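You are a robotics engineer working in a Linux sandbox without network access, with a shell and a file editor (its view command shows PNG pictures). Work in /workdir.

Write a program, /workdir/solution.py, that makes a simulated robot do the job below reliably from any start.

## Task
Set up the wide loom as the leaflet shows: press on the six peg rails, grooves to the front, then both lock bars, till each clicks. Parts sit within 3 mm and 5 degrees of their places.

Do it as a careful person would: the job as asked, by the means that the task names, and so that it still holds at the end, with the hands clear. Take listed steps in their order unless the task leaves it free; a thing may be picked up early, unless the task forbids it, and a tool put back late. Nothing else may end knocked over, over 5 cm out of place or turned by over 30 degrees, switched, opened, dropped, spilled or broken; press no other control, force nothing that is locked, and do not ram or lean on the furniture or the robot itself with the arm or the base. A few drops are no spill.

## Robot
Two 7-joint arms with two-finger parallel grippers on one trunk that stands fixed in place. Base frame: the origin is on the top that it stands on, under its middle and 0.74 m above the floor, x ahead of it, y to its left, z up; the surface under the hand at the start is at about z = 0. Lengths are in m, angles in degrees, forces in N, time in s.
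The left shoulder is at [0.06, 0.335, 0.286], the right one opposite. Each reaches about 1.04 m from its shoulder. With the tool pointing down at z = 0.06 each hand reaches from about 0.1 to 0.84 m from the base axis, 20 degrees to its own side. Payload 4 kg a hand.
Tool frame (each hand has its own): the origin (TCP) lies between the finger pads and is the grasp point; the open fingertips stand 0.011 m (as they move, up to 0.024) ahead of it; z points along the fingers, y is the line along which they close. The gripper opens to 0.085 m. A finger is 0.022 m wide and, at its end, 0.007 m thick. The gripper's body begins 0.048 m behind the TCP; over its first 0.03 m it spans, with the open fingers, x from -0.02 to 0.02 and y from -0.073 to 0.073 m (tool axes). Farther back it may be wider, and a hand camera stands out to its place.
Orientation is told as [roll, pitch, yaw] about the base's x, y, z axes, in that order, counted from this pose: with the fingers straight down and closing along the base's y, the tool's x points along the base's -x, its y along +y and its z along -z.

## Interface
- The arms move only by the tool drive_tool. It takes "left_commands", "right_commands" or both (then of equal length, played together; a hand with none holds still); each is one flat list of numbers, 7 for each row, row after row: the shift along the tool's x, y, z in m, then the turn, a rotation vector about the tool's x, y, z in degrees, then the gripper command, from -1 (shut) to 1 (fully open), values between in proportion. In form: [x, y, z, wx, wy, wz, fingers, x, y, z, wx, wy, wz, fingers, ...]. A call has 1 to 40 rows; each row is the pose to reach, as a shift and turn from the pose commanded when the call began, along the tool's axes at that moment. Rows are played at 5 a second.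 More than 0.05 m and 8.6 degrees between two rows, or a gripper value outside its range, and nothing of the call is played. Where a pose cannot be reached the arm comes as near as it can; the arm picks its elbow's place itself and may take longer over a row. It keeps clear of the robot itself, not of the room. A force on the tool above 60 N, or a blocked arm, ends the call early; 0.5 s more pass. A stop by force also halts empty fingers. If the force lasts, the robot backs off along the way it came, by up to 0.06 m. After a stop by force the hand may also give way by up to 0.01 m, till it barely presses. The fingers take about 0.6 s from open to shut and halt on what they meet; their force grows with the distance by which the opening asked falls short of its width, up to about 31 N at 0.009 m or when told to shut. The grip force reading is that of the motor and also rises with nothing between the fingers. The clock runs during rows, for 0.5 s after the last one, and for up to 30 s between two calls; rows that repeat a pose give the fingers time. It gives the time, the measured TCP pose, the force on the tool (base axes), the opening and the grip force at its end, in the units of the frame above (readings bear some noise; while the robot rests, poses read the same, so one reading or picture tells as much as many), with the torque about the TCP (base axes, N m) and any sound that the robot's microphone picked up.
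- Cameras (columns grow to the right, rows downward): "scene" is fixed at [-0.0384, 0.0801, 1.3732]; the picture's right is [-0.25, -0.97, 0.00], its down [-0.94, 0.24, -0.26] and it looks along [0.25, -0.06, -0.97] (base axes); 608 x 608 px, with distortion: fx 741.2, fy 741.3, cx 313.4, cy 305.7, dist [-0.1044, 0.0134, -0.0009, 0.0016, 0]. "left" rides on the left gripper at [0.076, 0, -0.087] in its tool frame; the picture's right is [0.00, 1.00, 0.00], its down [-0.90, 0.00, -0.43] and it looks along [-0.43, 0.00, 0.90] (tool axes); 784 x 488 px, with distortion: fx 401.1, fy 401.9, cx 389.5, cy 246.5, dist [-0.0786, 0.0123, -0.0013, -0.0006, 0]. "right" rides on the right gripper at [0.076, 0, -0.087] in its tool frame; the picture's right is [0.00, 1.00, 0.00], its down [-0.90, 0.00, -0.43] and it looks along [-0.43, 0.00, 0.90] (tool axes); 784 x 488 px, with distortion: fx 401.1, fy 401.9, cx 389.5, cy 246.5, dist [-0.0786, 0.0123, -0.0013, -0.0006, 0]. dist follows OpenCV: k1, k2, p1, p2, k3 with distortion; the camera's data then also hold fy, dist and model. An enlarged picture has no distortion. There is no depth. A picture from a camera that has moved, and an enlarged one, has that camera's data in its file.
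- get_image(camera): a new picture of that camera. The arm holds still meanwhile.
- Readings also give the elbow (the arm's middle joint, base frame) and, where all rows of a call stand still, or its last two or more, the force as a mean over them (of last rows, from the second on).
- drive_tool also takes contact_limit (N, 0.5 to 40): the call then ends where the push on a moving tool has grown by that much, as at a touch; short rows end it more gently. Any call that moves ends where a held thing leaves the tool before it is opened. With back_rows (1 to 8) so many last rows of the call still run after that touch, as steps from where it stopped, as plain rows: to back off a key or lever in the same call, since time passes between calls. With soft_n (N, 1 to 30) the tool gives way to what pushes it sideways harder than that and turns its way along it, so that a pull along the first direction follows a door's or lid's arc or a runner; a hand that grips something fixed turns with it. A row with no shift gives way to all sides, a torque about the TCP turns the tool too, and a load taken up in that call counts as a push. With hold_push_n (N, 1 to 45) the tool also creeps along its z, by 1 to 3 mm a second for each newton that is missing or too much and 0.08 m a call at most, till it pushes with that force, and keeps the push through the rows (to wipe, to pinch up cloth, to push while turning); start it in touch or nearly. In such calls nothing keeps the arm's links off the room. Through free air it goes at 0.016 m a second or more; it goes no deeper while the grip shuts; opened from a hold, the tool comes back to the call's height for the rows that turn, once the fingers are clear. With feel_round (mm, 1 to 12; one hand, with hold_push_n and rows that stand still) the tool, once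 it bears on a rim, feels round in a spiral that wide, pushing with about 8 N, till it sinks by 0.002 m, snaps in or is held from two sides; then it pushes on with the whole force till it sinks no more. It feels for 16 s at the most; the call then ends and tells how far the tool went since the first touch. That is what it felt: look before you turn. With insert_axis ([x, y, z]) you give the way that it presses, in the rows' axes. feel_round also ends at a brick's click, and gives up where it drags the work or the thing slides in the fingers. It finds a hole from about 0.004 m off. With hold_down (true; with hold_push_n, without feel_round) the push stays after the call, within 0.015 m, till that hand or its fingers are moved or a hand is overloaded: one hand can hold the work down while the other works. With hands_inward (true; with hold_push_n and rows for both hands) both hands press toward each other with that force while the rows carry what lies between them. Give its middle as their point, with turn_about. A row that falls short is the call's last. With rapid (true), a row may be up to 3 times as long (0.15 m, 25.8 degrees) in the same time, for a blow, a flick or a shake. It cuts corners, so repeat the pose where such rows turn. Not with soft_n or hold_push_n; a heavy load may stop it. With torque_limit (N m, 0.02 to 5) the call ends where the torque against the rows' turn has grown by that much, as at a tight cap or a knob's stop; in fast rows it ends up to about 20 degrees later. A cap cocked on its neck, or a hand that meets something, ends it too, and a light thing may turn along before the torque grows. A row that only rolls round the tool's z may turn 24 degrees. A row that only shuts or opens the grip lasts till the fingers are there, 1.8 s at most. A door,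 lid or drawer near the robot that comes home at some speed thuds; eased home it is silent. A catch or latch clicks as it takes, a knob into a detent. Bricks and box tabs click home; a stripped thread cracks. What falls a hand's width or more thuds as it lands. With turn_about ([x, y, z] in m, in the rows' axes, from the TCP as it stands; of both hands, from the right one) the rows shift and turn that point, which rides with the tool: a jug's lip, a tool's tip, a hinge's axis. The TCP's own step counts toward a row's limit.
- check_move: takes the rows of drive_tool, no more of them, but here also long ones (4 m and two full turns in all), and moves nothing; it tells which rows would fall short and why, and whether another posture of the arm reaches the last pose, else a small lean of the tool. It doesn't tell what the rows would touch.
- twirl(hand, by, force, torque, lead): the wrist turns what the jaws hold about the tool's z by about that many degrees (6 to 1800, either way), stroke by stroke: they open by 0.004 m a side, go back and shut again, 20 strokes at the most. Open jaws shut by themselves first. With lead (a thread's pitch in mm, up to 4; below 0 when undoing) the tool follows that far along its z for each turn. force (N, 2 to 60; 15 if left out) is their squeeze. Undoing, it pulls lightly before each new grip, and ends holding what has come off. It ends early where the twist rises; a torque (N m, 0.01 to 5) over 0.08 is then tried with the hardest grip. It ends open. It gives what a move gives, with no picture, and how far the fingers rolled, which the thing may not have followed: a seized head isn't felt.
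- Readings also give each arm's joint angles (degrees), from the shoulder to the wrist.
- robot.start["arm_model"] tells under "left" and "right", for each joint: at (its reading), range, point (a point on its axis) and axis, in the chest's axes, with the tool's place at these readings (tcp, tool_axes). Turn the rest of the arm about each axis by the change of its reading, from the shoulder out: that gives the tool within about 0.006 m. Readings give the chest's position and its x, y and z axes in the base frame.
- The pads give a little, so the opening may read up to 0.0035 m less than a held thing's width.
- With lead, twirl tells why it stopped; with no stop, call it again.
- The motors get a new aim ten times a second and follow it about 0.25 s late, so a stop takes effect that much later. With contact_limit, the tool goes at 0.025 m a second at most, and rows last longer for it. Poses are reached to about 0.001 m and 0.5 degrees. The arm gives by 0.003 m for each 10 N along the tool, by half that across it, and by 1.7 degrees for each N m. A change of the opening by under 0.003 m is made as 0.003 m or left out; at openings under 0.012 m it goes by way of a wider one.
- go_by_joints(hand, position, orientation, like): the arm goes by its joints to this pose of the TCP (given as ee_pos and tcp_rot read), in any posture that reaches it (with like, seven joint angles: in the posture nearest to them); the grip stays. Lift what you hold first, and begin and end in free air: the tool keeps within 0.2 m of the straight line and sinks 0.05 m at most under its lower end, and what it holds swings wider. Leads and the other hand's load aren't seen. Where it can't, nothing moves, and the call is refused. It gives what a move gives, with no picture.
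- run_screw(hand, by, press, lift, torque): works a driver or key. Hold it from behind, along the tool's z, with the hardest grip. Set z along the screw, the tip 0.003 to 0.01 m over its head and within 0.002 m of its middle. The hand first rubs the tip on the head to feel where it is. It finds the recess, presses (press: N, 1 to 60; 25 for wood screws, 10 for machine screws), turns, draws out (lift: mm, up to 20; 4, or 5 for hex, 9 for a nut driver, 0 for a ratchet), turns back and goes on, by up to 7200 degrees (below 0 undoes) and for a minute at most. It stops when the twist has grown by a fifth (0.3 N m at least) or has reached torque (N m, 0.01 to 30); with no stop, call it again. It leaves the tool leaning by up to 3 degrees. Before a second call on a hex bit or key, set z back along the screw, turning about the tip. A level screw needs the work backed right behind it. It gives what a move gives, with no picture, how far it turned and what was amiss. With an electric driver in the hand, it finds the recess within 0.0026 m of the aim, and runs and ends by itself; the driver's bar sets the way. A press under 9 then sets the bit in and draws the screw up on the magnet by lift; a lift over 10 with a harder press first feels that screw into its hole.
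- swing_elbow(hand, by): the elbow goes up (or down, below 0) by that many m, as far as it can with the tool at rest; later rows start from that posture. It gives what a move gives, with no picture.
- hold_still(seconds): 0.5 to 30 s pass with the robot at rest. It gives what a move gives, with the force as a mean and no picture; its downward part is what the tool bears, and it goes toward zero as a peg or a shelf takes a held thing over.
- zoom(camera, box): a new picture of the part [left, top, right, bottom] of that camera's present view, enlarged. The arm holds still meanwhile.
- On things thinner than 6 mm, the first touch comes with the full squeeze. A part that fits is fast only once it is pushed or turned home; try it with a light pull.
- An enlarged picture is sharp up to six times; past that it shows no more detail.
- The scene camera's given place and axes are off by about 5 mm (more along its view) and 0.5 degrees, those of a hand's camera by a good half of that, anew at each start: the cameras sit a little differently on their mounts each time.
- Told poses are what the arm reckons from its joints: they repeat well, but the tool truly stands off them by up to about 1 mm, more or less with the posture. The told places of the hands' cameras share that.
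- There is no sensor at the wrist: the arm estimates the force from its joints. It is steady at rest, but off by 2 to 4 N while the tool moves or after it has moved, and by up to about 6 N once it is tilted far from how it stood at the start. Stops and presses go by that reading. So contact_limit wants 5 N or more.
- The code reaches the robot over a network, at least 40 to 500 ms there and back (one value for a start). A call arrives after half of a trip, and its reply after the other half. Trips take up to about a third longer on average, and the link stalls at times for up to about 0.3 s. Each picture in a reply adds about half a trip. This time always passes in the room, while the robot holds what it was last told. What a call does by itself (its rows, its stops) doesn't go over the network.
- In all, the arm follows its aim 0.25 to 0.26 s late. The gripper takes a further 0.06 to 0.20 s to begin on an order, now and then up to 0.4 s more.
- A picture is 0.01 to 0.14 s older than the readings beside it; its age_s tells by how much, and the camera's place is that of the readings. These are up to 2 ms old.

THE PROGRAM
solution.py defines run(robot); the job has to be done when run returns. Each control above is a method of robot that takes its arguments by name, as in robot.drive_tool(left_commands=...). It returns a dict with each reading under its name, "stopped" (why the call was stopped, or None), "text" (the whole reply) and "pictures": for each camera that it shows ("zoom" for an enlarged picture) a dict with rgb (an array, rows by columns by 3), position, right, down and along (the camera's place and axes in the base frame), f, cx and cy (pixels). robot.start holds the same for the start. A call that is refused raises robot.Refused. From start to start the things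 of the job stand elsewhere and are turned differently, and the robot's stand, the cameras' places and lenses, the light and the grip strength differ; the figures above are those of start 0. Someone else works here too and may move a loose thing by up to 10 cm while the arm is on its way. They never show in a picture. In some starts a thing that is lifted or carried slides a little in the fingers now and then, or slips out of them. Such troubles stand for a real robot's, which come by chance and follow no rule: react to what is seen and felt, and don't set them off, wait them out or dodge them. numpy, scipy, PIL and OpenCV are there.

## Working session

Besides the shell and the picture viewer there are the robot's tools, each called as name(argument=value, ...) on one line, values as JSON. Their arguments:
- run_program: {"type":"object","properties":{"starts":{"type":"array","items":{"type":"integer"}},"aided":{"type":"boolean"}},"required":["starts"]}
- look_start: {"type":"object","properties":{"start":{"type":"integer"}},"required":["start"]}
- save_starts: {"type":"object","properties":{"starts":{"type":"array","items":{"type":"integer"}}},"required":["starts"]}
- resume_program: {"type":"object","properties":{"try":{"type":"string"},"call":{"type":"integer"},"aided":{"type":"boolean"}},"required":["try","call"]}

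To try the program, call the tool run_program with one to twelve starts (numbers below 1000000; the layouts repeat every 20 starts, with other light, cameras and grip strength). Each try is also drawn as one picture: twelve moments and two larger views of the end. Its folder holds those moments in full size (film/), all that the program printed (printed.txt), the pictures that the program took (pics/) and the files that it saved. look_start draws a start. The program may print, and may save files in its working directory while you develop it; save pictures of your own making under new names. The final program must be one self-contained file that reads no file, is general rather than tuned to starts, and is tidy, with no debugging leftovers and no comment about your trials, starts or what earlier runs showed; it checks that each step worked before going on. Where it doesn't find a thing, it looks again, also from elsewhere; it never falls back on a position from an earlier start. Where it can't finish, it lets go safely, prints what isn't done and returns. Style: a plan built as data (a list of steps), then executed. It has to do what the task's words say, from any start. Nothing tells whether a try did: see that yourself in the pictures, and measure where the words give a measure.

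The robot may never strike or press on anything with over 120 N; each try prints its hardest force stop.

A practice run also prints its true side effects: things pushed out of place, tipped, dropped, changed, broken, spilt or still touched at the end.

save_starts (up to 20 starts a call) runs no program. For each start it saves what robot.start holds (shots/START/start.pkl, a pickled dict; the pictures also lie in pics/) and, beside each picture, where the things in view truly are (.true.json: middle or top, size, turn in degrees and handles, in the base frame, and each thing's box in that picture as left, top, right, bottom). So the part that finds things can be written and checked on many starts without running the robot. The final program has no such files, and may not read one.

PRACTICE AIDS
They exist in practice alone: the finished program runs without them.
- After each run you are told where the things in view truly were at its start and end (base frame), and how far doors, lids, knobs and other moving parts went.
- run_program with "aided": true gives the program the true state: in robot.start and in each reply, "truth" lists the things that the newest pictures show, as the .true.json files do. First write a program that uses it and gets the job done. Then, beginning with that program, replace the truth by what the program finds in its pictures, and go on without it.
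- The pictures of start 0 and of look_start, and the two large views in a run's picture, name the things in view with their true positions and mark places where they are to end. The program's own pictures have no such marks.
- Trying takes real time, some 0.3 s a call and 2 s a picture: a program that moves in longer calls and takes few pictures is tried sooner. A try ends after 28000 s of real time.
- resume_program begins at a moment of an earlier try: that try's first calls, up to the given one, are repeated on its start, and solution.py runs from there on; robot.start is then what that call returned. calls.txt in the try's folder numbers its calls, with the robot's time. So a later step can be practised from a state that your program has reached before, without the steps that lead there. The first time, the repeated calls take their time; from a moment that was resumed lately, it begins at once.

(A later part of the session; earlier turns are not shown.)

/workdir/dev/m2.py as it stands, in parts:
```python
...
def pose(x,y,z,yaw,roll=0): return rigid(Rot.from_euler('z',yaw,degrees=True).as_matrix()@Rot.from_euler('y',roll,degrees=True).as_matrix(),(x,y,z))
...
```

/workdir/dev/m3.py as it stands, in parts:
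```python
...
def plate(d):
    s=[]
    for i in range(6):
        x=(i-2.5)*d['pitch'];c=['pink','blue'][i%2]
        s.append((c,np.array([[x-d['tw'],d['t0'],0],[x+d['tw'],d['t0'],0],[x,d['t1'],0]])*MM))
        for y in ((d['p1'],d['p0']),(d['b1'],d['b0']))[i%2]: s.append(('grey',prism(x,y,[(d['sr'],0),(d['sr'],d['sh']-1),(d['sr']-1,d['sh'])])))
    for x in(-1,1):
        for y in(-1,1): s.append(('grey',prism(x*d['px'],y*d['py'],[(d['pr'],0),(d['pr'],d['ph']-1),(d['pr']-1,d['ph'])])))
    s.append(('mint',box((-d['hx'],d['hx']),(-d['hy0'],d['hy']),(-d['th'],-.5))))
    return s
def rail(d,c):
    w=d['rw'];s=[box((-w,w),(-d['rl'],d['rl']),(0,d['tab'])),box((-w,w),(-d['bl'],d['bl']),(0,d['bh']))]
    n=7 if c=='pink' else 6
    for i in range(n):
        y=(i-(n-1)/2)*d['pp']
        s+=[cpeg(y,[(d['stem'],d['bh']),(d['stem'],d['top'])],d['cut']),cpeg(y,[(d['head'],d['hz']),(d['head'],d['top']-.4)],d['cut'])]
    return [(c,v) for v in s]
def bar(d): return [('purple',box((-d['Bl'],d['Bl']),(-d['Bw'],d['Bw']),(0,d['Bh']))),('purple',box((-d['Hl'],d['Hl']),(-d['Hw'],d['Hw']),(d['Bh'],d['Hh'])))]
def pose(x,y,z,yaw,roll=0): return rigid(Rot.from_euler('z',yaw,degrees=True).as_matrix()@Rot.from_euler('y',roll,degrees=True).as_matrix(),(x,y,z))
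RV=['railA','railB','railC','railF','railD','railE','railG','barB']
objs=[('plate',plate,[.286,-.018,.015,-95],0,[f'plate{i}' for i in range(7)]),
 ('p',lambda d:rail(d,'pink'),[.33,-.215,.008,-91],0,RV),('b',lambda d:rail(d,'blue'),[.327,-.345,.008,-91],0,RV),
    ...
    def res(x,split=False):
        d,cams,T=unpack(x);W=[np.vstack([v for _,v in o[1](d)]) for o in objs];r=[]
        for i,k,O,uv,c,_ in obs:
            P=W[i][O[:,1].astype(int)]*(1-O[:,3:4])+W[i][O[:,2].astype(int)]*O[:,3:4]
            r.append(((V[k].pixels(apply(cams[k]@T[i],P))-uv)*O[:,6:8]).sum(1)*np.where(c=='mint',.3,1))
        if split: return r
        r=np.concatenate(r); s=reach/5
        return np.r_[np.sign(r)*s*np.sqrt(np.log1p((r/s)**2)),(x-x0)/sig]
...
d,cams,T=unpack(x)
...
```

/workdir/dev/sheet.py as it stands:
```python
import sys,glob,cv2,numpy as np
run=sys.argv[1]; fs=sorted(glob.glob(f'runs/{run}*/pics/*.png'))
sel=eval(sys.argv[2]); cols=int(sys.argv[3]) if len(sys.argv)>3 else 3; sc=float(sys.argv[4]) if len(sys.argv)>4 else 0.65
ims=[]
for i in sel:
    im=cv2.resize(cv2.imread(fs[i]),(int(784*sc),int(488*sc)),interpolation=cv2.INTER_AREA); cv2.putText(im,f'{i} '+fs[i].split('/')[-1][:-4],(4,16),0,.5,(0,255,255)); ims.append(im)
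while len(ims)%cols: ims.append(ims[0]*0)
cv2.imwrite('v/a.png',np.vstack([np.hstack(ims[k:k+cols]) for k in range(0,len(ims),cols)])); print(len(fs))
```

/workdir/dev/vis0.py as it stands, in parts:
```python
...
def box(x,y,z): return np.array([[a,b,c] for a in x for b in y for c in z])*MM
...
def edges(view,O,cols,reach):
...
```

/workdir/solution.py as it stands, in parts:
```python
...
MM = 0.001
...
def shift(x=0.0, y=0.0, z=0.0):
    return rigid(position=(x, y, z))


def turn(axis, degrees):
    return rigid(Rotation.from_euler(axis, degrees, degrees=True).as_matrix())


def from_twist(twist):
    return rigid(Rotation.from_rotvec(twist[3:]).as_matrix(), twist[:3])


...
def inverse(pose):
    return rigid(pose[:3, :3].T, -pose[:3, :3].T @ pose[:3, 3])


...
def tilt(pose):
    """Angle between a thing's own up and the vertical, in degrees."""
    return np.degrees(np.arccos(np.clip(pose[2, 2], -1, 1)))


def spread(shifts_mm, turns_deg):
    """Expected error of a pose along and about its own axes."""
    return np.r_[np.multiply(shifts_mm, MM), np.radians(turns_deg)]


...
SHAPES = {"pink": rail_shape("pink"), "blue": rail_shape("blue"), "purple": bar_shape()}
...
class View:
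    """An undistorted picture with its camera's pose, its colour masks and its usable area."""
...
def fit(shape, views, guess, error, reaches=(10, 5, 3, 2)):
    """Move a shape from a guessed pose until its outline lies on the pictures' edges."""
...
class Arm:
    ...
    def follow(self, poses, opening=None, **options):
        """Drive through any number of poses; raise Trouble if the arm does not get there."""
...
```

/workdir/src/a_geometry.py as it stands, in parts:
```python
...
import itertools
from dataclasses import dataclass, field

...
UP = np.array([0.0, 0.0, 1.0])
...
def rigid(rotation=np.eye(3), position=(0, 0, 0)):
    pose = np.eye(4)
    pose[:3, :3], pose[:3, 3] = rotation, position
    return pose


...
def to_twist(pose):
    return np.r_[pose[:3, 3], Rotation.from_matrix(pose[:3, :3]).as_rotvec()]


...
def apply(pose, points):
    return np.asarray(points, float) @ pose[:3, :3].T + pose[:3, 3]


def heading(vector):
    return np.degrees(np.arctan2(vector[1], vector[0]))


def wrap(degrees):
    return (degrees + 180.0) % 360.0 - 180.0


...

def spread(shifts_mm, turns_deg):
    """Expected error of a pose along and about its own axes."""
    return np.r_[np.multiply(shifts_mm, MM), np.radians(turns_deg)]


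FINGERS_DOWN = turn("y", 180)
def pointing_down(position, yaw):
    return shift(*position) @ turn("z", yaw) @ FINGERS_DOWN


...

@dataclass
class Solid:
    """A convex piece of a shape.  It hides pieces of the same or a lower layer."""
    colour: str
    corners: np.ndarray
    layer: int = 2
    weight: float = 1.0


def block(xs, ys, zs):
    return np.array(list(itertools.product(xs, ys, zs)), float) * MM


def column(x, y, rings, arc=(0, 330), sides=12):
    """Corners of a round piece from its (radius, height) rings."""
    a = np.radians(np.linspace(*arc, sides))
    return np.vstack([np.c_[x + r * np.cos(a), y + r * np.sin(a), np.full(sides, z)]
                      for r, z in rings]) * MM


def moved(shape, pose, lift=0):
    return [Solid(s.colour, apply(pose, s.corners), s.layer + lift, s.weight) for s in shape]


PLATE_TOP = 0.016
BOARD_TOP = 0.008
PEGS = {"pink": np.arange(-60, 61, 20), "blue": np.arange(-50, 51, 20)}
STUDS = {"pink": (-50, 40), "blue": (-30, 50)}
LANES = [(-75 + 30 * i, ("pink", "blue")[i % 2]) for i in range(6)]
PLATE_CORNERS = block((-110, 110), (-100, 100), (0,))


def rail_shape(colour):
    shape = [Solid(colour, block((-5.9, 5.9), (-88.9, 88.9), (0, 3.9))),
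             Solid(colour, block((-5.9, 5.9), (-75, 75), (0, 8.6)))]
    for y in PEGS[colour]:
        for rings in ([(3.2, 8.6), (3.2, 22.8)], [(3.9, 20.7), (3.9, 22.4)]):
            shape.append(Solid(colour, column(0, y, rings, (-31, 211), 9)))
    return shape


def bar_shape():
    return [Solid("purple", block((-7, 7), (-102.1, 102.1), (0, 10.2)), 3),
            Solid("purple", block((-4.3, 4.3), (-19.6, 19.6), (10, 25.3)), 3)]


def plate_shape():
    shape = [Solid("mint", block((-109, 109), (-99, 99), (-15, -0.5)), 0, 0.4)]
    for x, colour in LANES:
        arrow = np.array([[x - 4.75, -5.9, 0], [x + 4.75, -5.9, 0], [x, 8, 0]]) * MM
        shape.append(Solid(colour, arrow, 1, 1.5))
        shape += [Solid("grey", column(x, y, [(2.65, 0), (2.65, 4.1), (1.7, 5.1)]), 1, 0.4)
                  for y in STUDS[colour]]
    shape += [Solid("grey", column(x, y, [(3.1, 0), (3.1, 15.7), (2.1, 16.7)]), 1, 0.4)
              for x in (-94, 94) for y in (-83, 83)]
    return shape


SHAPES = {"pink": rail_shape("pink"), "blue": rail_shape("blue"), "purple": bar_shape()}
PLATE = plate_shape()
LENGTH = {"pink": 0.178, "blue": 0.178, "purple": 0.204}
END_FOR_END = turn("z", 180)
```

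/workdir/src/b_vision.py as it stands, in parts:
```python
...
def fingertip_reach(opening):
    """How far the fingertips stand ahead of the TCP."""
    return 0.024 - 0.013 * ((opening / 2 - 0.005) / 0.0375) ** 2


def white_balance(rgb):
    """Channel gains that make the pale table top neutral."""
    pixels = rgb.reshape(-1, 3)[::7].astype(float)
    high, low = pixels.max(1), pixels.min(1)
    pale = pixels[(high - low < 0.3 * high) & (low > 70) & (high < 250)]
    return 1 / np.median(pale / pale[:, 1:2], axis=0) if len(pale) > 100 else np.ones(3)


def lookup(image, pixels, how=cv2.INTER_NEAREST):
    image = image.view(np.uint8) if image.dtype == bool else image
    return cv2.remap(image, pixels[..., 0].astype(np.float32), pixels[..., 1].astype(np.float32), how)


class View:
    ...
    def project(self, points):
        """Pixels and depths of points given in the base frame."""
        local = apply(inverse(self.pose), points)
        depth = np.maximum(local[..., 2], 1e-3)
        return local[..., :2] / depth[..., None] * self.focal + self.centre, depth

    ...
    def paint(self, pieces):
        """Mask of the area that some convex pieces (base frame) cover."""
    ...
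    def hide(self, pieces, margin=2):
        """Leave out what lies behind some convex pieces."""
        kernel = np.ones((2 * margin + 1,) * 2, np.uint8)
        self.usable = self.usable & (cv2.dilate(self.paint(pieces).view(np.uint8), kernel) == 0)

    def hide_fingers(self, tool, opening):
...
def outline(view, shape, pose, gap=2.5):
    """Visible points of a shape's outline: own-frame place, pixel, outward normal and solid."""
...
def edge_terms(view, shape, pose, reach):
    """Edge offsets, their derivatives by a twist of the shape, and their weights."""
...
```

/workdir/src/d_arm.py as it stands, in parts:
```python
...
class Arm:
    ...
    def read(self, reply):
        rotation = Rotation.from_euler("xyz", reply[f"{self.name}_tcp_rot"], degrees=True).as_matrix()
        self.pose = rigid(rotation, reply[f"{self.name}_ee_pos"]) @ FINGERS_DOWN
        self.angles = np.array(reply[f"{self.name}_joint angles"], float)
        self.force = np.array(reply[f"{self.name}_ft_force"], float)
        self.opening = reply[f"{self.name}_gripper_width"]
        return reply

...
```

View /workdir/v/a.png

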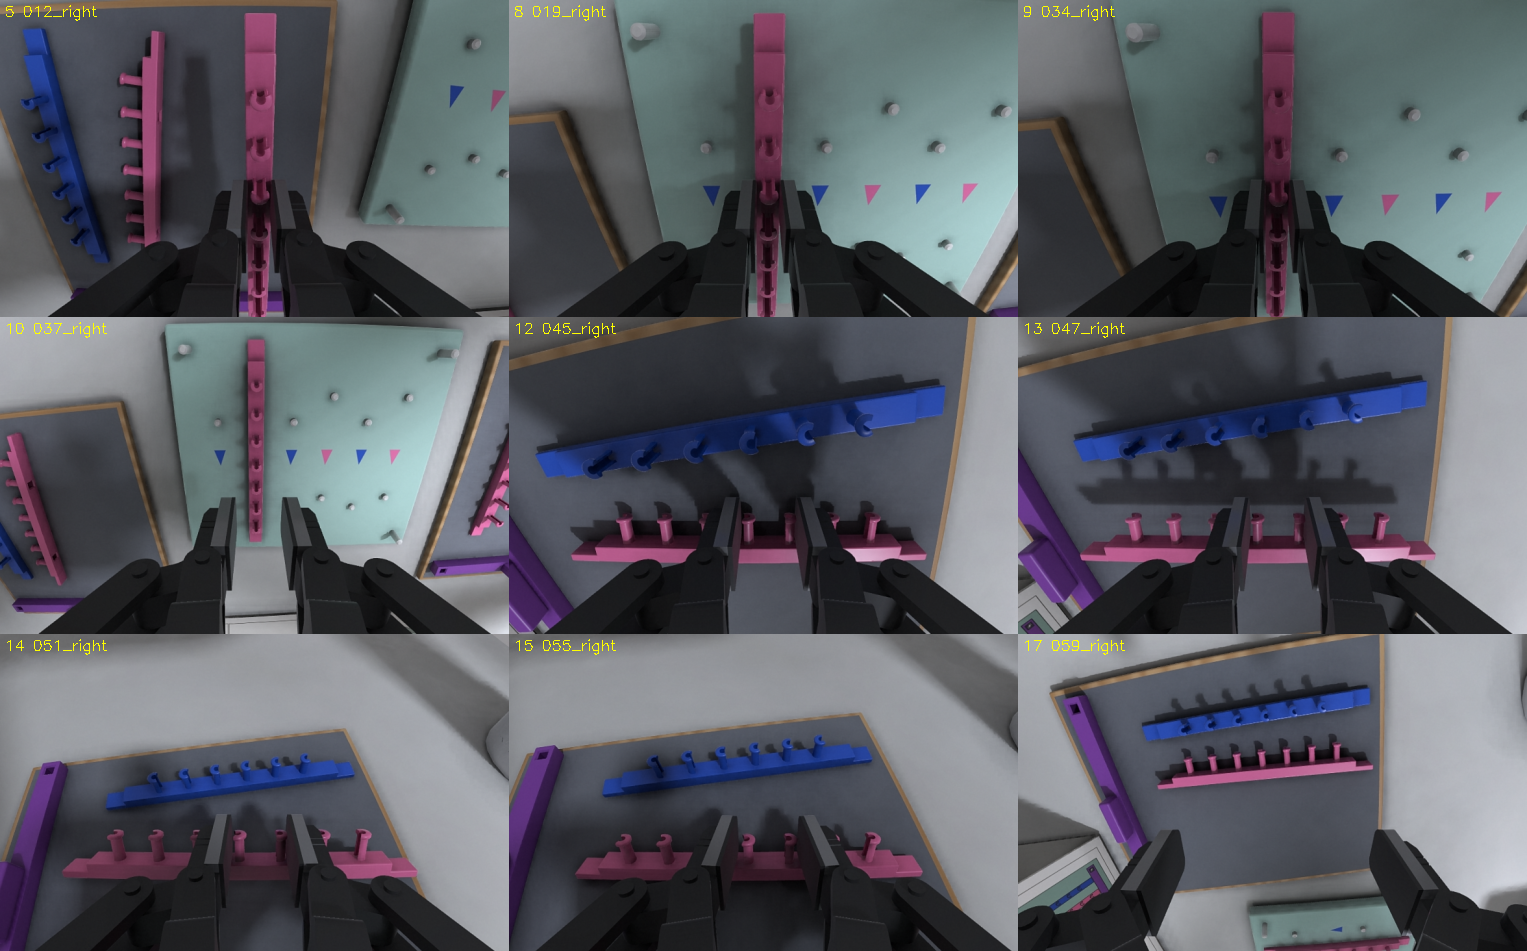

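```bash
cd /workdir; python3 dev/sheet.py 005 "[15,16]" 2 1.0; cat > dev/t1.py <<'EOF'
import sys,json,glob; sys.path.insert(0,'.')
from solution import *
def load(f,err=np.eye(4)):
    p=json.load(open(f[:-4]+'.json')); p['rgb']=cv2.imread(f)[:,:,::-1]; return View(p,np.ones(3),err)
E=from_twist(np.r_[np.array([-2.49, 3.09, 5.2]) * MM, np.radians([-.24, -.14, .15])])
fs=sorted(glob.glob('runs/005*/pics/*.png'))
lying = shift(.33216, -.28278, .0139) @ turn('z', 79.86) @ turn('y', -90)
pivot = lying @ shift(-0.006, 0, 0)
for i in (14,15,16):
    v=load(fs[i],E)
    for a in (58,90,0):
        f=fit(SHAPES['pink'],[v],shift(z=0.02*(i==14))@pivot @ turn('y', a) @ inverse(pivot) @ lying,spread([5,5,5],[5,20,5]),(16,10,6,4,3,2))
        print(i,a,round(f.match,2),f.pose[:3,3].round(4),round(tilt(f.pose),1))
EOF
python3 dev/t1.py
```

```text
18
14 58 0.66 [ 0.3331 -0.2772  0.0316] 39.9
14 90 0.48 [ 0.3316 -0.2788  0.0342] 8.2
14 0 0.04 [ 0.333  -0.2782  0.05  ] 104.2
15 58 0.64 [ 0.3331 -0.2788  0.011 ] 26.7
15 90 0.46 [ 0.3332 -0.2799  0.0102] 11.4
15 0 0.1 [ 0.3328 -0.2813  0.0083] 73.2
16 58 0.01 [ 0.3402 -0.2771  0.008 ] 33.3
16 90 0.0 [ 0.3332 -0.2769  0.0079] 0.0
16 0 0.01 [ 0.3371 -0.2894  0.0067] 67.7
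```

View /workdir/v/a.png

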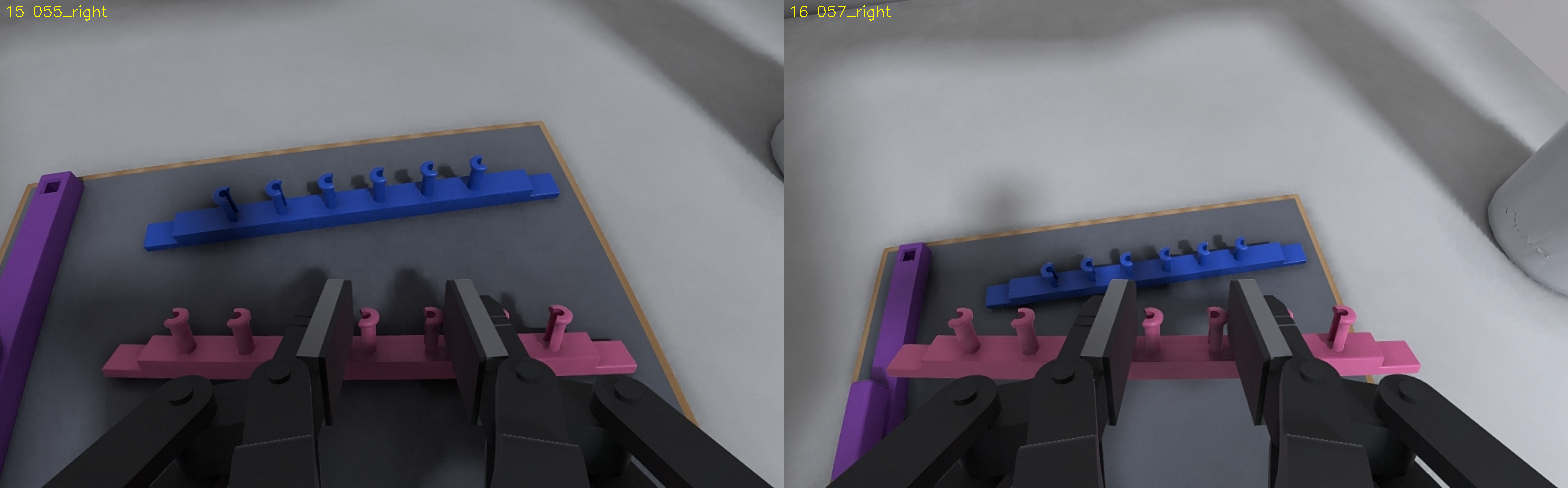

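```bash
cd /workdir; python3 - <<'EOF'
s=open('dev/m3.py').read()
s=s.replace("D=dict(","""def bev(x,y,z,b):
    f=lambda r:(r[0]+b,r[1]-b)
    return np.vstack([box(x,f(y),f(z)),box(f(x),y,f(z)),box(f(x),f(y),z)])
D=dict(rb=.4,Bb=.5,Hb=1.5,Pb=1.5,bias=0,stb=0,""")
s=s.replace("s=[box((-w,w),(-d['rl'],d['rl']),(0,d['tab'])),box((-w,w),(-d['bl'],d['bl']),(0,d['bh']))]","s=[bev((-w,w),(-d['rl'],d['rl']),(0,d['tab']),d['rb']),bev((-w,w),(-d['bl'],d['bl']),(0,d['bh']),d['rb'])]")
s=s.replace("box((-d['Bl'],d['Bl']),(-d['Bw'],d['Bw']),(0,d['Bh']))","bev((-d['Bl'],d['Bl']),(-d['Bw'],d['Bw']),(0,d['Bh']),d['Bb'])").replace("box((-d['Hl'],d['Hl']),(-d['Hw'],d['Hw']),(d['Bh'],d['Hh']))","bev((-d['Hl'],d['Hl']),(-d['Hw'],d['Hw']),(d['Bh']-2,d['Hh']),d['Hb'])")
s=s.replace("box((-d['hx'],d['hx']),(-d['hy0'],d['hy']),(-d['th'],-.5))","bev((-d['hx'],d['hx']),(-d['hy'],d['hy']),(-16,0),d['Pb'])")
s=s.replace("*O[:,6:8]).sum(1)*np.where","*O[:,6:8]).sum(1).__add__(d['bias'])*np.where")
s=s.replace(".286,-.018,.015",".286,-.018,.016")
s=s[:s.index("ims=[]")]
open('dev/m5.py','w').write(s)
EOF
python3 dev/m5.py | egrep -v '^plate|^ ?\[?\[ ?-?0\.'
```

```text
cam [-2.46  3.52  4.78 -0.16 -0.15  0.16]
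[[ 286.36  -18.01   16.29  -94.67]
 [ 330.09 -215.81    8.27  -91.01]
 [ 327.72 -346.02    7.79  -91.06]
 [ 332.21 -282.58   14.2    79.86]
 [ 462.16 -283.21    7.92  -91.06]]
{'rb': 0.72, 'Bb': 0.53, 'Hb': 1.42, 'Pb': 1.78, 'bias': -0.09, 'stb': 0.0, 'pitch': 30.04, 'tw': 4.8, 't0': -5.89, 't1': 8.21, 'p1': 40.0, 'p0': -50.05, 'b1': 50.04, 'b0': -29.98, 'sr': 2.71, 'sh': 5.07, 'px': 94.02, 'py': 83.1, 'pr': 3.15, 'ph': 16.79, 'hx': 109.78, 'hy': 99.73, 'hx0': 110.0, 'hy0': 100.0, 'th': 15.0, 'rw': 6.12, 'rl': 89.19, 'bl': 75.29, 'tab': 4.29, 'bh': 9.09, 'pp': 20.02, 'stem': 3.26, 'head': 4.01, 'hz': 20.88, 'top': 23.0, 'cut': 0.53, 'Bl': 102.22, 'Bw': 7.1, 'Bh': 11.25, 'Hl': 19.96, 'Hw': 4.73, 'Hh': 26.54}
p railB 535 1.0 {'pink': 0.25}
b railB 365 0.99 {'blue': 0.52}
l railB 542 0.99 {'pink': 0.34}
bar railB 242 0.99 {'purple': 0.16}
```

```bash
cd /workdir; python3 - <<'EOF'
s=open('src/a_geometry.py').read()
a=s.index('def column(')
s=s[:a]+'''def bevelled(xs, ys, zs, bevel):
    x, y, z = ((low + bevel, high - bevel) for low, high in (xs, ys, zs))
    return np.vstack([block(xs, y, z), block(x, ys, z), block(x, y, zs)])


'''+s[a:]
a=s.index('PLATE_TOP =')
s=s[:a]+'''PLATE_TOP = 0.016
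LEVELS = (0.0, 0.008, PLATE_TOP)    # table, parts boards, plate
STUDS = {"pink": (-50, 40), "blue": (-30, 50)}
LANES = [(-75 + 30 * i, ("pink", "blue")[i % 2]) for i in range(6)]
POSTS = [(x, y) for x in (-94, 94) for y in (-83, 83)]
PLATE_CORNERS = block((-110, 110), (-100, 100), (0,))
END_FOR_END = turn("z", 180)


@dataclass
class Kind:
    """One sort of part: how it looks, the room that it takes and where it is gripped."""
    shape: list
    hulls: list         # boxes round it, as corners
    length: float
    width: float
    height: float
    grip_width: float   # upright grip: width, height of the fingertips, places along it
    grip_floor: float
    grip_places: tuple
    side_grips: list    # lengthwise grips for standing it up: (middle, width)
    hover: float        # height over its seat at which it clears the studs or posts
    has_front: bool


def rail_kind(colour, pegs):
    shape = [Solid(colour, bevelled((-6, 6), (-89, 89), (0, 4), 0.5)),
             Solid(colour, bevelled((-6, 6), (-75, 75), (0, 9), 0.5))]
    for y in pegs:
        for rings in ([(3.2, 9), (3.2, 23)], [(4, 20.9), (4, 22.5)]):
            shape.append(Solid(colour, column(0, y, rings, (-30, 210), 9)))
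    hulls = [block((-6, 6), (-89, 89), (0, 9)), block((-4, 4), (pegs[0] - 4, pegs[-1] + 4), (9, 23))]
    side_grips = [(end * (pegs[-1] - span / 2) * MM, (span + 8) * MM) for span in (40, 20) for end in (-1, 1)]
    return Kind(shape, hulls, 0.178, 0.012, 0.023, 0.012, 0.0013, (0.010, 0.028, -0.008, 0.045),
                side_grips, 0.010, True)


def bar_kind():
    shape = [Solid("purple", bevelled((-7, 7), (-102, 102), (0, 11), 0.4), 3),
             Solid("purple", bevelled((-4.7, 4.7), (-20, 20), (9, 26.2), 1.4), 3)]
    hulls = [block((-7, 7), (-102, 102), (0, 11)), block((-5, 5), (-20, 20), (11, 26))]
    return Kind(shape, hulls, 0.204, 0.014, 0.026, 0.010, 0.0128, (0.017,), [(0.0, 0.040)], 0.019, False)


def plate_shape():
    shape = [Solid("mint", bevelled((-109.8, 109.8), (-99.8, 99.8), (-16, 0), 1.8), 0, 0.4)]
    for x, colour in LANES:
        arrow = np.array([[x - 4.75, -5.9, 0], [x + 4.75, -5.9, 0], [x, 8.1, 0]]) * MM
        shape.append(Solid(colour, arrow, 1, 1.5))
        shape += [Solid("grey", column(x, y, [(2.65, 0), (2.65, 4), (1.7, 5)]), 1, 0.4)
                  for y in STUDS[colour]]
    return shape + [Solid("grey", column(x, y, [(3.1, 0), (3.1, 15.8), (2.1, 16.8)]), 1, 0.4) for x, y in POSTS]


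KINDS = {"pink": rail_kind("pink", range(-60, 61, 20)), "blue": rail_kind("blue", range(-50, 51, 20)),
         "purple": bar_kind()}
PLATE = plate_shape()
PLATE_HULLS = [block((-110, 110), (-100, 100), (-16, 0))] + [
    block((x - 3, x + 3), (y - 3, y + 3), (0, 17)) for x, y in POSTS]


@dataclass(eq=False)
class Seat:
    """A part's place on the plate."""
    name: str
    colour: str
    pose: np.ndarray


@dataclass(eq=False)
class Part:
    """A loose part and where it was seen last."""
    colour: str
    pose: np.ndarray

    @property
    def kind(self):
        return KINDS[self.colour]


SEATS = [Seat(f"{colour} rail in lane {i + 1}", colour, shift(x=x * MM)) for i, (x, colour) in enumerate(LANES)]
SEATS += [Seat(f"{end} lock bar", "purple", shift(0, y, 0.004) @ turn("z", 90))
          for end, y in (("front", -0.083), ("back", 0.083))]
'''
s=s.replace("from dataclasses import dataclass, field","from dataclasses import dataclass")
s=s.replace('''def spread(shifts_mm, turns_deg):
    """Expected error of a pose along and about its own axes."""
''','''def levelled(pose):
    """The level frame at a pose whose y keeps the pose's heading."""
    return shift(*pose[:3, 3]) @ turn("z", heading(pose[:3, 1]) - 90)


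def spread(shifts_mm, turns_deg):
    """Expected error of a pose along and about the axes of its level frame."""
''')
s=s.replace('''def moved(shape, pose, lift=0):
    return [Solid(s.colour, apply(pose, s.corners), s.layer + lift, s.weight) for s in shape]''','''def moved(shape, pose):
    return [Solid(s.colour, apply(pose, s.corners), s.layer, s.weight) for s in shape]


def pieces(shape, pose):
    return [apply(pose, solid.corners) for solid in shape]''')
open('src/a_geometry.py','w').write(s)

s=open('src/b_vision.py').read()
a=s.index('@dataclass\nclass Fit')
s=s[:a]+'''@dataclass
class Fit:
    pose: np.ndarray
    match: float    # share of the outline that lies on an edge of its colour, in the worst view
    misfit: float   # mean capped square of the edge offsets
    points: int

    def holds(self, match=0.6, points=80):
        return self.match >= match and self.points >= points


def fit(shape, views, guess, error, reaches=(10, 5, 3, 2)):
    """Move a shape from a guessed pose until its outline lies on the pictures' edges.

    A seventh unknown takes up how much the lens fattens or thins every outline.
    """
    to_level = np.eye(7)
    to_level[:3, :3] = to_level[3:6, 3:6] = (inverse(levelled(guess)) @ guess)[:3, :3]
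    stiffness = to_level.T @ np.diag(np.r_[error, 0.25] ** -2.0) @ to_level
    pose = guess
    for reach in reaches:
        offsets, slopes, weights = map(np.concatenate, zip(*(edge_terms(v, shape, pose, reach) for v in views)))
        hit = np.isfinite(offsets)
        offsets, slopes, weights = offsets[hit], np.c_[slopes[hit], np.ones(hit.sum())], weights[hit]
        away, step = np.r_[to_twist(inverse(guess) @ pose), 0], np.zeros(7)
        for scale in (reach, reach / 2, reach / 4, reach / 4):
            trust = weights ** 2 / (1 + ((offsets - slopes @ step) / scale) ** 2) / 2
            step = np.linalg.solve((slopes.T * trust) @ slopes + stiffness,
                                   (slopes.T * trust) @ offsets - stiffness @ away)
        pose = pose @ from_twist(step[:6])
    gaps = [np.abs(np.nan_to_num(edge_terms(view, shape, pose, 3)[0], nan=9.0)) for view in views]
    every = np.minimum(np.concatenate(gaps), 1.5)
    return Fit(pose, min([float(np.mean(g < 1.5)) for g in gaps if len(g) >= 30], default=0.0),
               float(np.mean(every ** 2)) if len(every) else np.inf, len(every))
'''
open('src/b_vision.py','w').write(s)
EOF
cat > src/c_find.py <<'EOF'


# ---------------------------------------------------------------- finding things

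ON_LEVEL = spread([6, 6, 0.2], [0.15, 0.3, 4])
ANYHOW = spread([10, 10, 10], [4, 25, 5])
CELL = 0.002
TABLE_GRID = np.stack(np.meshgrid(np.arange(0.04, 0.60, CELL), np.arange(-0.66, 0.82, CELL), [PLATE_TOP],
                                  indexing="ij"), axis=-1)[:, :, 0]


def patches(view, mask, least_area):
    """Connected patches of a mask as points on the plate's level, largest first."""
    top_view = lookup(mask & view.usable, np.clip(view.project(TABLE_GRID)[0], -1, 9999))
    count, labels, stats, _ = cv2.connectedComponentsWithStats(top_view)
    areas = stats[:, cv2.CC_STAT_AREA] * CELL ** 2
    return [TABLE_GRID[labels == i][:, :2] for i in sorted(range(1, count), key=lambda i: -areas[i])
            if areas[i] >= least_area]


def strips(view, colour, known=()):
    """Straight, narrow stretches of a colour outside some known pieces: (middle, heading, length)."""
    explained = cv2.dilate(view.paint(known).view(np.uint8), np.ones((7, 7), np.uint8)) > 0
    joined = cv2.morphologyEx(view.masks[colour].view(np.uint8), cv2.MORPH_CLOSE, np.ones((3, 3), np.uint8)) > 0
    angles = np.radians(np.arange(0, 180, 2))
    normals = np.c_[-np.sin(angles), np.cos(angles)]
    found = []
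    for points in patches(view, joined & ~explained, 3e-4):
        for _ in range(3):
            if len(points) * CELL ** 2 < 3e-4:
                break
            across = (points - points.mean(0)) @ normals.T
            bins = np.arange(-0.2, 0.2, CELL)
            fill = np.array([np.convolve(np.histogram(a, bins)[0], [1, 2, 3, 3, 3, 2, 1], "same") for a in across.T])
            best, place = np.unravel_index(fill.argmax(), fill.shape)
            off = np.abs(across[:, best] - bins[place] - CELL / 2)
            core = points[off < 0.010]
            axis = np.linalg.svd(core - core.mean(0), full_matrices=False)[2][0]
            low, high = np.percentile((core - core.mean(0)) @ axis, [0.5, 99.5])
            if high - low > 0.04 and np.sum((off > 0.018) & (off < 0.028)) < 0.35 * len(core):
                found.append((np.r_[core.mean(0) + axis * (low + high) / 2, PLATE_TOP], heading(axis), high - low))
            points = points[off > 0.020]
    return found


def plausible(kind, pose):
    lowest = min(apply(pose, hull)[:, 2].min() for hull in kind.hulls)
    return -0.006 < lowest < 0.05 and abs(pose[2, 1]) < 0.5


def identify(view, colour, strip):
    """The best fit of a part, lying on any side, to a strip; None if no part explains it."""
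    kind = KINDS[colour]
    middle, angle, length = strip
    axis, spare = turn("z", angle)[:3, 0], (kind.length - length) / 2
    middles = [middle] if abs(spare) < 0.012 else [middle + spare * axis, middle - spare * axis]
    if spare < -0.005:
        middles.append(middle + (view.pose[:3, 3] - middle) * (1 - kind.length / length))
    best = None
    for rolls in ((0, 90, -90), (45, -45, 180, 135, -135)):
        for place, roll in itertools.product(middles, rolls):
            guess = shift(*place) @ turn("z", angle - 90) @ turn("y", roll) @ shift(z=-0.006)
            result = fit(kind.shape, [view], guess, ANYHOW, (14, 8, 5, 3, 2))
            if result.holds(0.6, 150) and plausible(kind, result.pose) and (best is None or result.misfit < best.misfit):
                best = result
        if best is not None and best.holds(0.88):
            break
    return best if best is not None and best.holds(0.72) else None


def settle(kind, views, pose):
    """The pose of a part, put flat on its support if that is how it rests."""
    frame = levelled(pose)
    up = (inverse(frame) @ pose)[:3, 2]
    roll = np.degrees(np.arctan2(up[0], up[2]))
    side = 90 * round(roll / 90)
    if abs(pose[2, 1]) < 0.025 and abs(roll - side) < 7 and abs(side) < 180:
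        for level in LEVELS:
            height = level + (kind.width / 2 if side else 0)
            if abs(pose[2, 3] - height) < 0.003:
                flat = shift(z=height - pose[2, 3]) @ frame @ turn("y", side)
                refined = levelled(fit(kind.shape, views, flat, ON_LEVEL, (5, 3, 2)).pose)
                return shift(z=height - refined[2, 3]) @ refined @ turn("y", side)
    return pose


def groove_evidence(kind, view, pose):
    """How much better a rail fits a view as posed than end for end (the pegs are cut open at the front)."""
    posed, other = (fit(kind.shape, [view], p, spread([2, 2, 1], [0.5, 3, 1]), (3, 2, 2))
                    for p in (pose, pose @ END_FOR_END))
    return (other.misfit - posed.misfit) * posed.points if posed.holds() or other.holds() else 0.0


def mint_patch(view):
    """Points of the plate's top in a view, or None."""
    found = patches(view, view.masks["mint"], 2e-4)
    if not found or sum(map(len, found)) * CELL ** 2 < 0.006:
        return None
    middle = found[0].mean(0)
    return np.vstack([p for p in found if np.linalg.norm(p.mean(0) - middle) < 0.13])


def find_plate(view, shape):
    """The best fit of the plate to a view, trying every turn at every corner of the mint patch."""
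    points = mint_patch(view)
    if points is None:
        return None
    corners = cv2.boxPoints(cv2.minAreaRect((points / MM).astype(np.float32))) * MM
    angle, middle = heading(corners[1] - corners[0]), corners.mean(0)
    guesses = []
    for quarter, corner in itertools.product(range(4), corners):
        frame = turn("z", angle + 90 * quarter)
        own = np.sign((corner - middle) @ frame[:2, :2]) * [0.11, 0.10]
        guess = shift(*(corner - frame[:2, :2] @ own), PLATE_TOP) @ frame
        if all(np.abs(guess - other).max() > 0.006 for other in guesses):
            guesses.append(guess)
    best = min((fit(shape, [view], guess, spread([10, 10, 5], [0.5, 0.5, 4]), (20, 12, 6, 3, 2)) for guess in guesses),
               key=lambda result: result.misfit)
    return best if best.holds(0.6, 150) else None


def solve_mount(sightings):
    """A hand camera's mounting error from (told camera pose, plate in the camera's frame) pairs.

    Returns the error, the plate's pose and the largest disagreement between the sightings.
    """
    first = levelled(sightings[0][0] @ sightings[0][1])
    first[2, 3] = PLATE_TOP

    def unpack(x):
        return from_twist(x[:6]), first @ shift(x[6], x[7]) @ turn("z", np.degrees(x[8]))

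    def gaps(x):
        mount, plate = unpack(x)
        return np.concatenate([apply(told @ mount @ seen, PLATE_CORNERS) - apply(plate, PLATE_CORNERS)
                               for told, seen in sightings]).ravel()

    prior = spread([4, 4, 4], [0.5, 0.5, 0.5])
    x = least_squares(lambda x: np.r_[gaps(x) / 0.0005, x[:6] / prior], np.zeros(9), x_scale=0.001).x
    return *unpack(x), np.abs(gaps(x)).max()
EOF
cat > src/d_arm.py <<'EOF'


# ---------------------------------------------------------------- the arms

MIN_STRETCH, MAX_STRETCH = 0.255, 0.715     # shoulder to wrist
ELBOW_SWING = -20.0                         # third joint: elbow up and a little outward
FULL_OPENING = 0.085
STIFFNESS = 2600.0                          # N/m along the tool
HAND_CAMERA = block((60, 100), (-25, 25), (-110, -70))
HAND_BULK = np.vstack([HAND_CAMERA, block((-20, 20), (-73, 0, 73), (-48, -78)),
                       column(0, 0, [(42, -80), (48, -160), (52, -310)])])


def hand_points(opening):
    """Points on the skin of the gripper, in the tool frame."""
    tip, inner = fingertip_reach(opening) / MM, opening / 2 / MM
    fingers = [block(np.linspace(-11, 11, 5), (side * inner, side * (inner + thickness)), (tip - back,))
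               for side in (-1, 1) for back, thickness in ((0, 7.5), (6, 8), (12, 9.5), (20, 13), (30, 17), (42, 24))]
    return np.vstack(fingers + [HAND_BULK])


class Trouble(Exception):
    """Something did not work out; the hand is to let go, look and try again."""


@dataclass
class Room:
    """The bounds to keep: the leaflet that leans back behind the parts, and the wall on the right."""
    front: float = 0.45
    right: float = -0.48

    def past_front(self, points):
        return (points[:, 0] - self.front - 0.5 * points[:, 2]).max()

    def holds(self, points):
        return self.past_front(points) < 0.01 and points[:, 1].min() > self.right


class Chain:
    """Kinematics of one arm, with its elbow kept up."""

    def __init__(self, model, chest):
        self.zero = np.array(model["at"], float)
        self.limits = np.array(model["range"], float)
        self.points = apply(chest, model["point"])
        axes = np.array(model["axis"], float) @ chest[:3, :3].T
        self.axes = axes / np.linalg.norm(axes, axis=1)[:, None]
        self.tool = chest @ rigid(Rotation.from_matrix(np.array(model["tool_axes"]).T).as_matrix(), model["tcp"])
        self.shoulder = np.r_[self.points[0, :2], self.points[1, 2]]
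        self.wrist = apply(inverse(self.tool), self.points[5])
        self.roll_sense = np.sign(self.axes[6] @ -self.tool[:3, 2])

    def forward(self, angles):
        """Tool pose, joint points and joint axes at some joint angles."""
        turns = Rotation.from_rotvec(self.axes * np.radians(angles - self.zero)[:, None]).as_matrix()
        rotation, offset, points, axes = np.eye(3), np.zeros(3), [], []
        for point, axis, about in zip(self.points, self.axes, turns):
            points.append(rotation @ point + offset)
            axes.append(rotation @ axis)
            rotation = rotation @ about
            offset = points[-1] - rotation @ point
        return rigid(rotation, offset) @ self.tool, np.array(points), np.array(axes)

    def reach(self, pose):
        """The way from the shoulder to the wrist."""
        return apply(pose, self.wrist) - self.shoulder

    def solve(self, pose):
        """Joint angles for a tool pose, or None where it is not well within reach."""
        reach = self.reach(pose)
        if not MIN_STRETCH < np.linalg.norm(reach) < MAX_STRETCH:
            return None
        angles = np.array([heading(reach) * np.sign(self.axes[0, 2]), 30, ELBOW_SWING, 105, 10, 50, 0])
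        angles[6] = -self.roll_sense * heading((inverse(self.forward(angles)[0]) @ pose)[:3, 0])
        free = [0, 1, 3, 4, 5, 6]
        for _ in range(25):
            tool, points, axes = self.forward(angles)
            error = np.r_[pose[:3, 3] - tool[:3, 3], to_twist(pose @ inverse(tool))[3:]]
            if np.abs(error).max() < 0.002:
                angles = wrap(angles)
                inside = (angles > self.limits[:, 0] + 2) & (angles < self.limits[:, 1] - 2)
                return angles if inside.all() and angles[5] > 10 else None
            slopes = np.c_[np.cross(axes, tool[:3, 3] - points), axes][free].T
            step = np.degrees(np.linalg.solve(slopes.T @ slopes + 1e-4 * np.eye(6), slopes.T @ error))
            angles[free] += step * min(1.0, 25 / np.abs(step).max())
        return None


class Arm:
    """One arm with its gripper and hand camera."""

    def __init__(self, robot, name, room):
        self.robot, self.name, self.room = robot, name, room
        self.side = 1 if name == "left" else -1
        start = robot.start
        chest = rigid(np.array(start["chest axes"], float).T, start["chest position"])
        self.chain = Chain(start["arm_model"][name], chest)
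        self.gains = white_balance(start["pictures"][name]["rgb"])
        self.mount_error = np.eye(4)
        self.asked_opening = FULL_OPENING
        self.load = None    # the part in the fingers, posed in the tool frame
        self.parked = False
        self.read(start)

    def read(self, reply):
        rotation = Rotation.from_euler("xyz", reply[f"{self.name}_tcp_rot"], degrees=True).as_matrix()
        self.pose = rigid(rotation, reply[f"{self.name}_ee_pos"]) @ FINGERS_DOWN
        self.angles = np.array(reply[f"{self.name}_joint angles"], float)
        self.force = np.array(reply[f"{self.name}_ft_force"], float)
        self.opening = reply[f"{self.name}_gripper_width"]
        return reply

    def look(self):
        picture = self.robot.get_image(camera=self.name)["pictures"][self.name]
        view = View(picture, self.gains, self.mount_error)
        view.hide_fingers(self.pose, self.opening)
        return view

    def strain(self, pose):
        """How awkward a tool pose is; infinite where the arm cannot or must not go."""
        angles = self.chain.solve(pose) if self.room.holds(apply(pose, HAND_BULK)) else None
        if angles is None:
            return np.inf
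        stretch = np.linalg.norm(self.chain.reach(pose))
        return (3 * (angles[6] / 170) ** 6 + 40 * max(0.275 - stretch, 0) + 10 * max(stretch - 0.6, 0)
                + 0.05 * max(22 - angles[5], 0) + 0.05 * max(angles[5] - 100, 0))

    def play(self, poses, opening=None, **options):
        """Drive through closely spaced tool poses in one call."""
        if opening is not None:
            self.asked_opening = opening
        fingers = float(np.clip(2 * self.asked_opening / FULL_OPENING - 1, -1, 1))
        rows = []
        for pose in poses:
            twist = to_twist(inverse(self.pose) @ pose)
            rows += [*map(float, twist[:3]), *map(float, np.degrees(twist[3:])), fingers]
        self.parked = False
        try:
            return self.read(self.robot.drive_tool(**{f"{self.name}_commands": rows}, **options))
        except self.robot.Refused as refusal:
            raise Trouble(f"a move of the {self.name} arm was refused: {refusal}")

    def grip(self, opening):
        return self.play([self.pose] * 3, opening)

    def nudge(self, rise, opening=None):
        """Shift the aim up or down a little, whether or not the tool can follow."""
        return self.play([shift(z=rise * share) @ self.pose for share in (0.5, 1, 1)], opening)

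    def line(self, goal, step, swing):
        """Poses on the straight way to a goal, bent round the shoulder and away from the leaflet."""
        start = self.pose
        rest = to_twist(inverse(turn("z", swing) @ start) @ goal)[3:]
        travel = goal[:3, 3] - start[:3, 3]
        turning = abs(swing) + np.degrees(np.linalg.norm(rest))
        count = int(np.ceil(max(1, np.linalg.norm(travel) / step + turning / 30, turning / 7.5)))
        bulk = HAND_BULK
        if self.load is not None:
            bulk = np.vstack([bulk, apply(self.load.pose, self.load.kind.hulls[0])])
        closest = min(MIN_STRETCH, *(np.linalg.norm(self.chain.reach(p)) for p in (start, goal)))
        allowed = max(0, *(self.room.past_front(apply(p, bulk)) for p in (start, goal)))
        poses = []
        for share in np.arange(1, count + 1) / count:
            pose = turn("z", share * swing) @ start @ from_twist(np.r_[0, 0, 0, share * rest])
            pose[:3, 3] = start[:3, 3] + share * travel
            pose[0, 3] -= max(self.room.past_front(apply(pose, bulk)) - allowed, 0)
            reach = self.chain.reach(pose)
            needed = np.sqrt(max(closest ** 2 - reach[2] ** 2, 0))
            pose[:2, 3] += reach[:2] * max(needed / np.linalg.norm(reach[:2]) - 1, 0)
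            poses.append(pose)
        return poses

    def move(self, goal, opening=None, step=0.035, **options):
        """Go to a pose, turning the way that the wrist allows; raise Trouble if the arm does not get there."""
        swing = wrap(heading(goal[:3, 1]) - heading(self.pose[:3, 1]))
        angles = self.chain.solve(goal) if abs(swing) > 20 else None
        if angles is not None:
            by_joints = (self.chain.roll_sense * (angles[6] - self.angles[6])
                         + wrap(heading(self.chain.reach(goal)) - heading(self.chain.reach(self.pose))))
            swing += 360 * round((by_joints - swing) / 360)
        poses = self.line(goal, step, swing)
        for chunk in np.array_split(poses, np.ceil(len(poses) / 22)):
            reply = self.play([*chunk, chunk[-1]], opening, **options)
            off = to_twist(inverse(self.pose) @ chunk[-1])
            if reply["stopped"] or np.linalg.norm(off[:3]) > 0.006 or np.linalg.norm(off[3:]) > 0.05:
                raise Trouble(f"the {self.name} arm did not get through ({reply['stopped'] or 'it fell short'})")

    def rise_to(self, height, step=0.025):
        if self.pose[2, 3] < height - 0.003:
            self.move(shift(z=height - self.pose[2, 3]) @ self.pose, step=step)

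    def lower(self, goal):
        """Go down to a pose, stopping at a touch; returns the height that is left."""
        self.play(self.line(goal, 0.005, wrap(heading(goal[:3, 1]) - heading(self.pose[:3, 1])))[:39] + [goal],
                  contact_limit=9)
        return self.pose[2, 3] - goal[2, 3]

    def straighten(self, tolerance):
        """Bring the elbow back up, with the tool staying where it is."""
        angles = self.chain.solve(self.pose)
        if angles is not None and abs(self.angles[2] - ELBOW_SWING) > tolerance:
            orientation = Rotation.from_matrix((self.pose @ FINGERS_DOWN)[:3, :3]).as_euler("xyz", degrees=True)
            try:
                self.read(self.robot.go_by_joints(hand=self.name, position=self.pose[:3, 3].tolist(),
                                                  orientation=orientation.tolist(), like=angles.tolist()))
            except self.robot.Refused:
                print(f"the {self.name} arm keeps its posture")
EOF
cat > src/e_plan.py <<'EOF'


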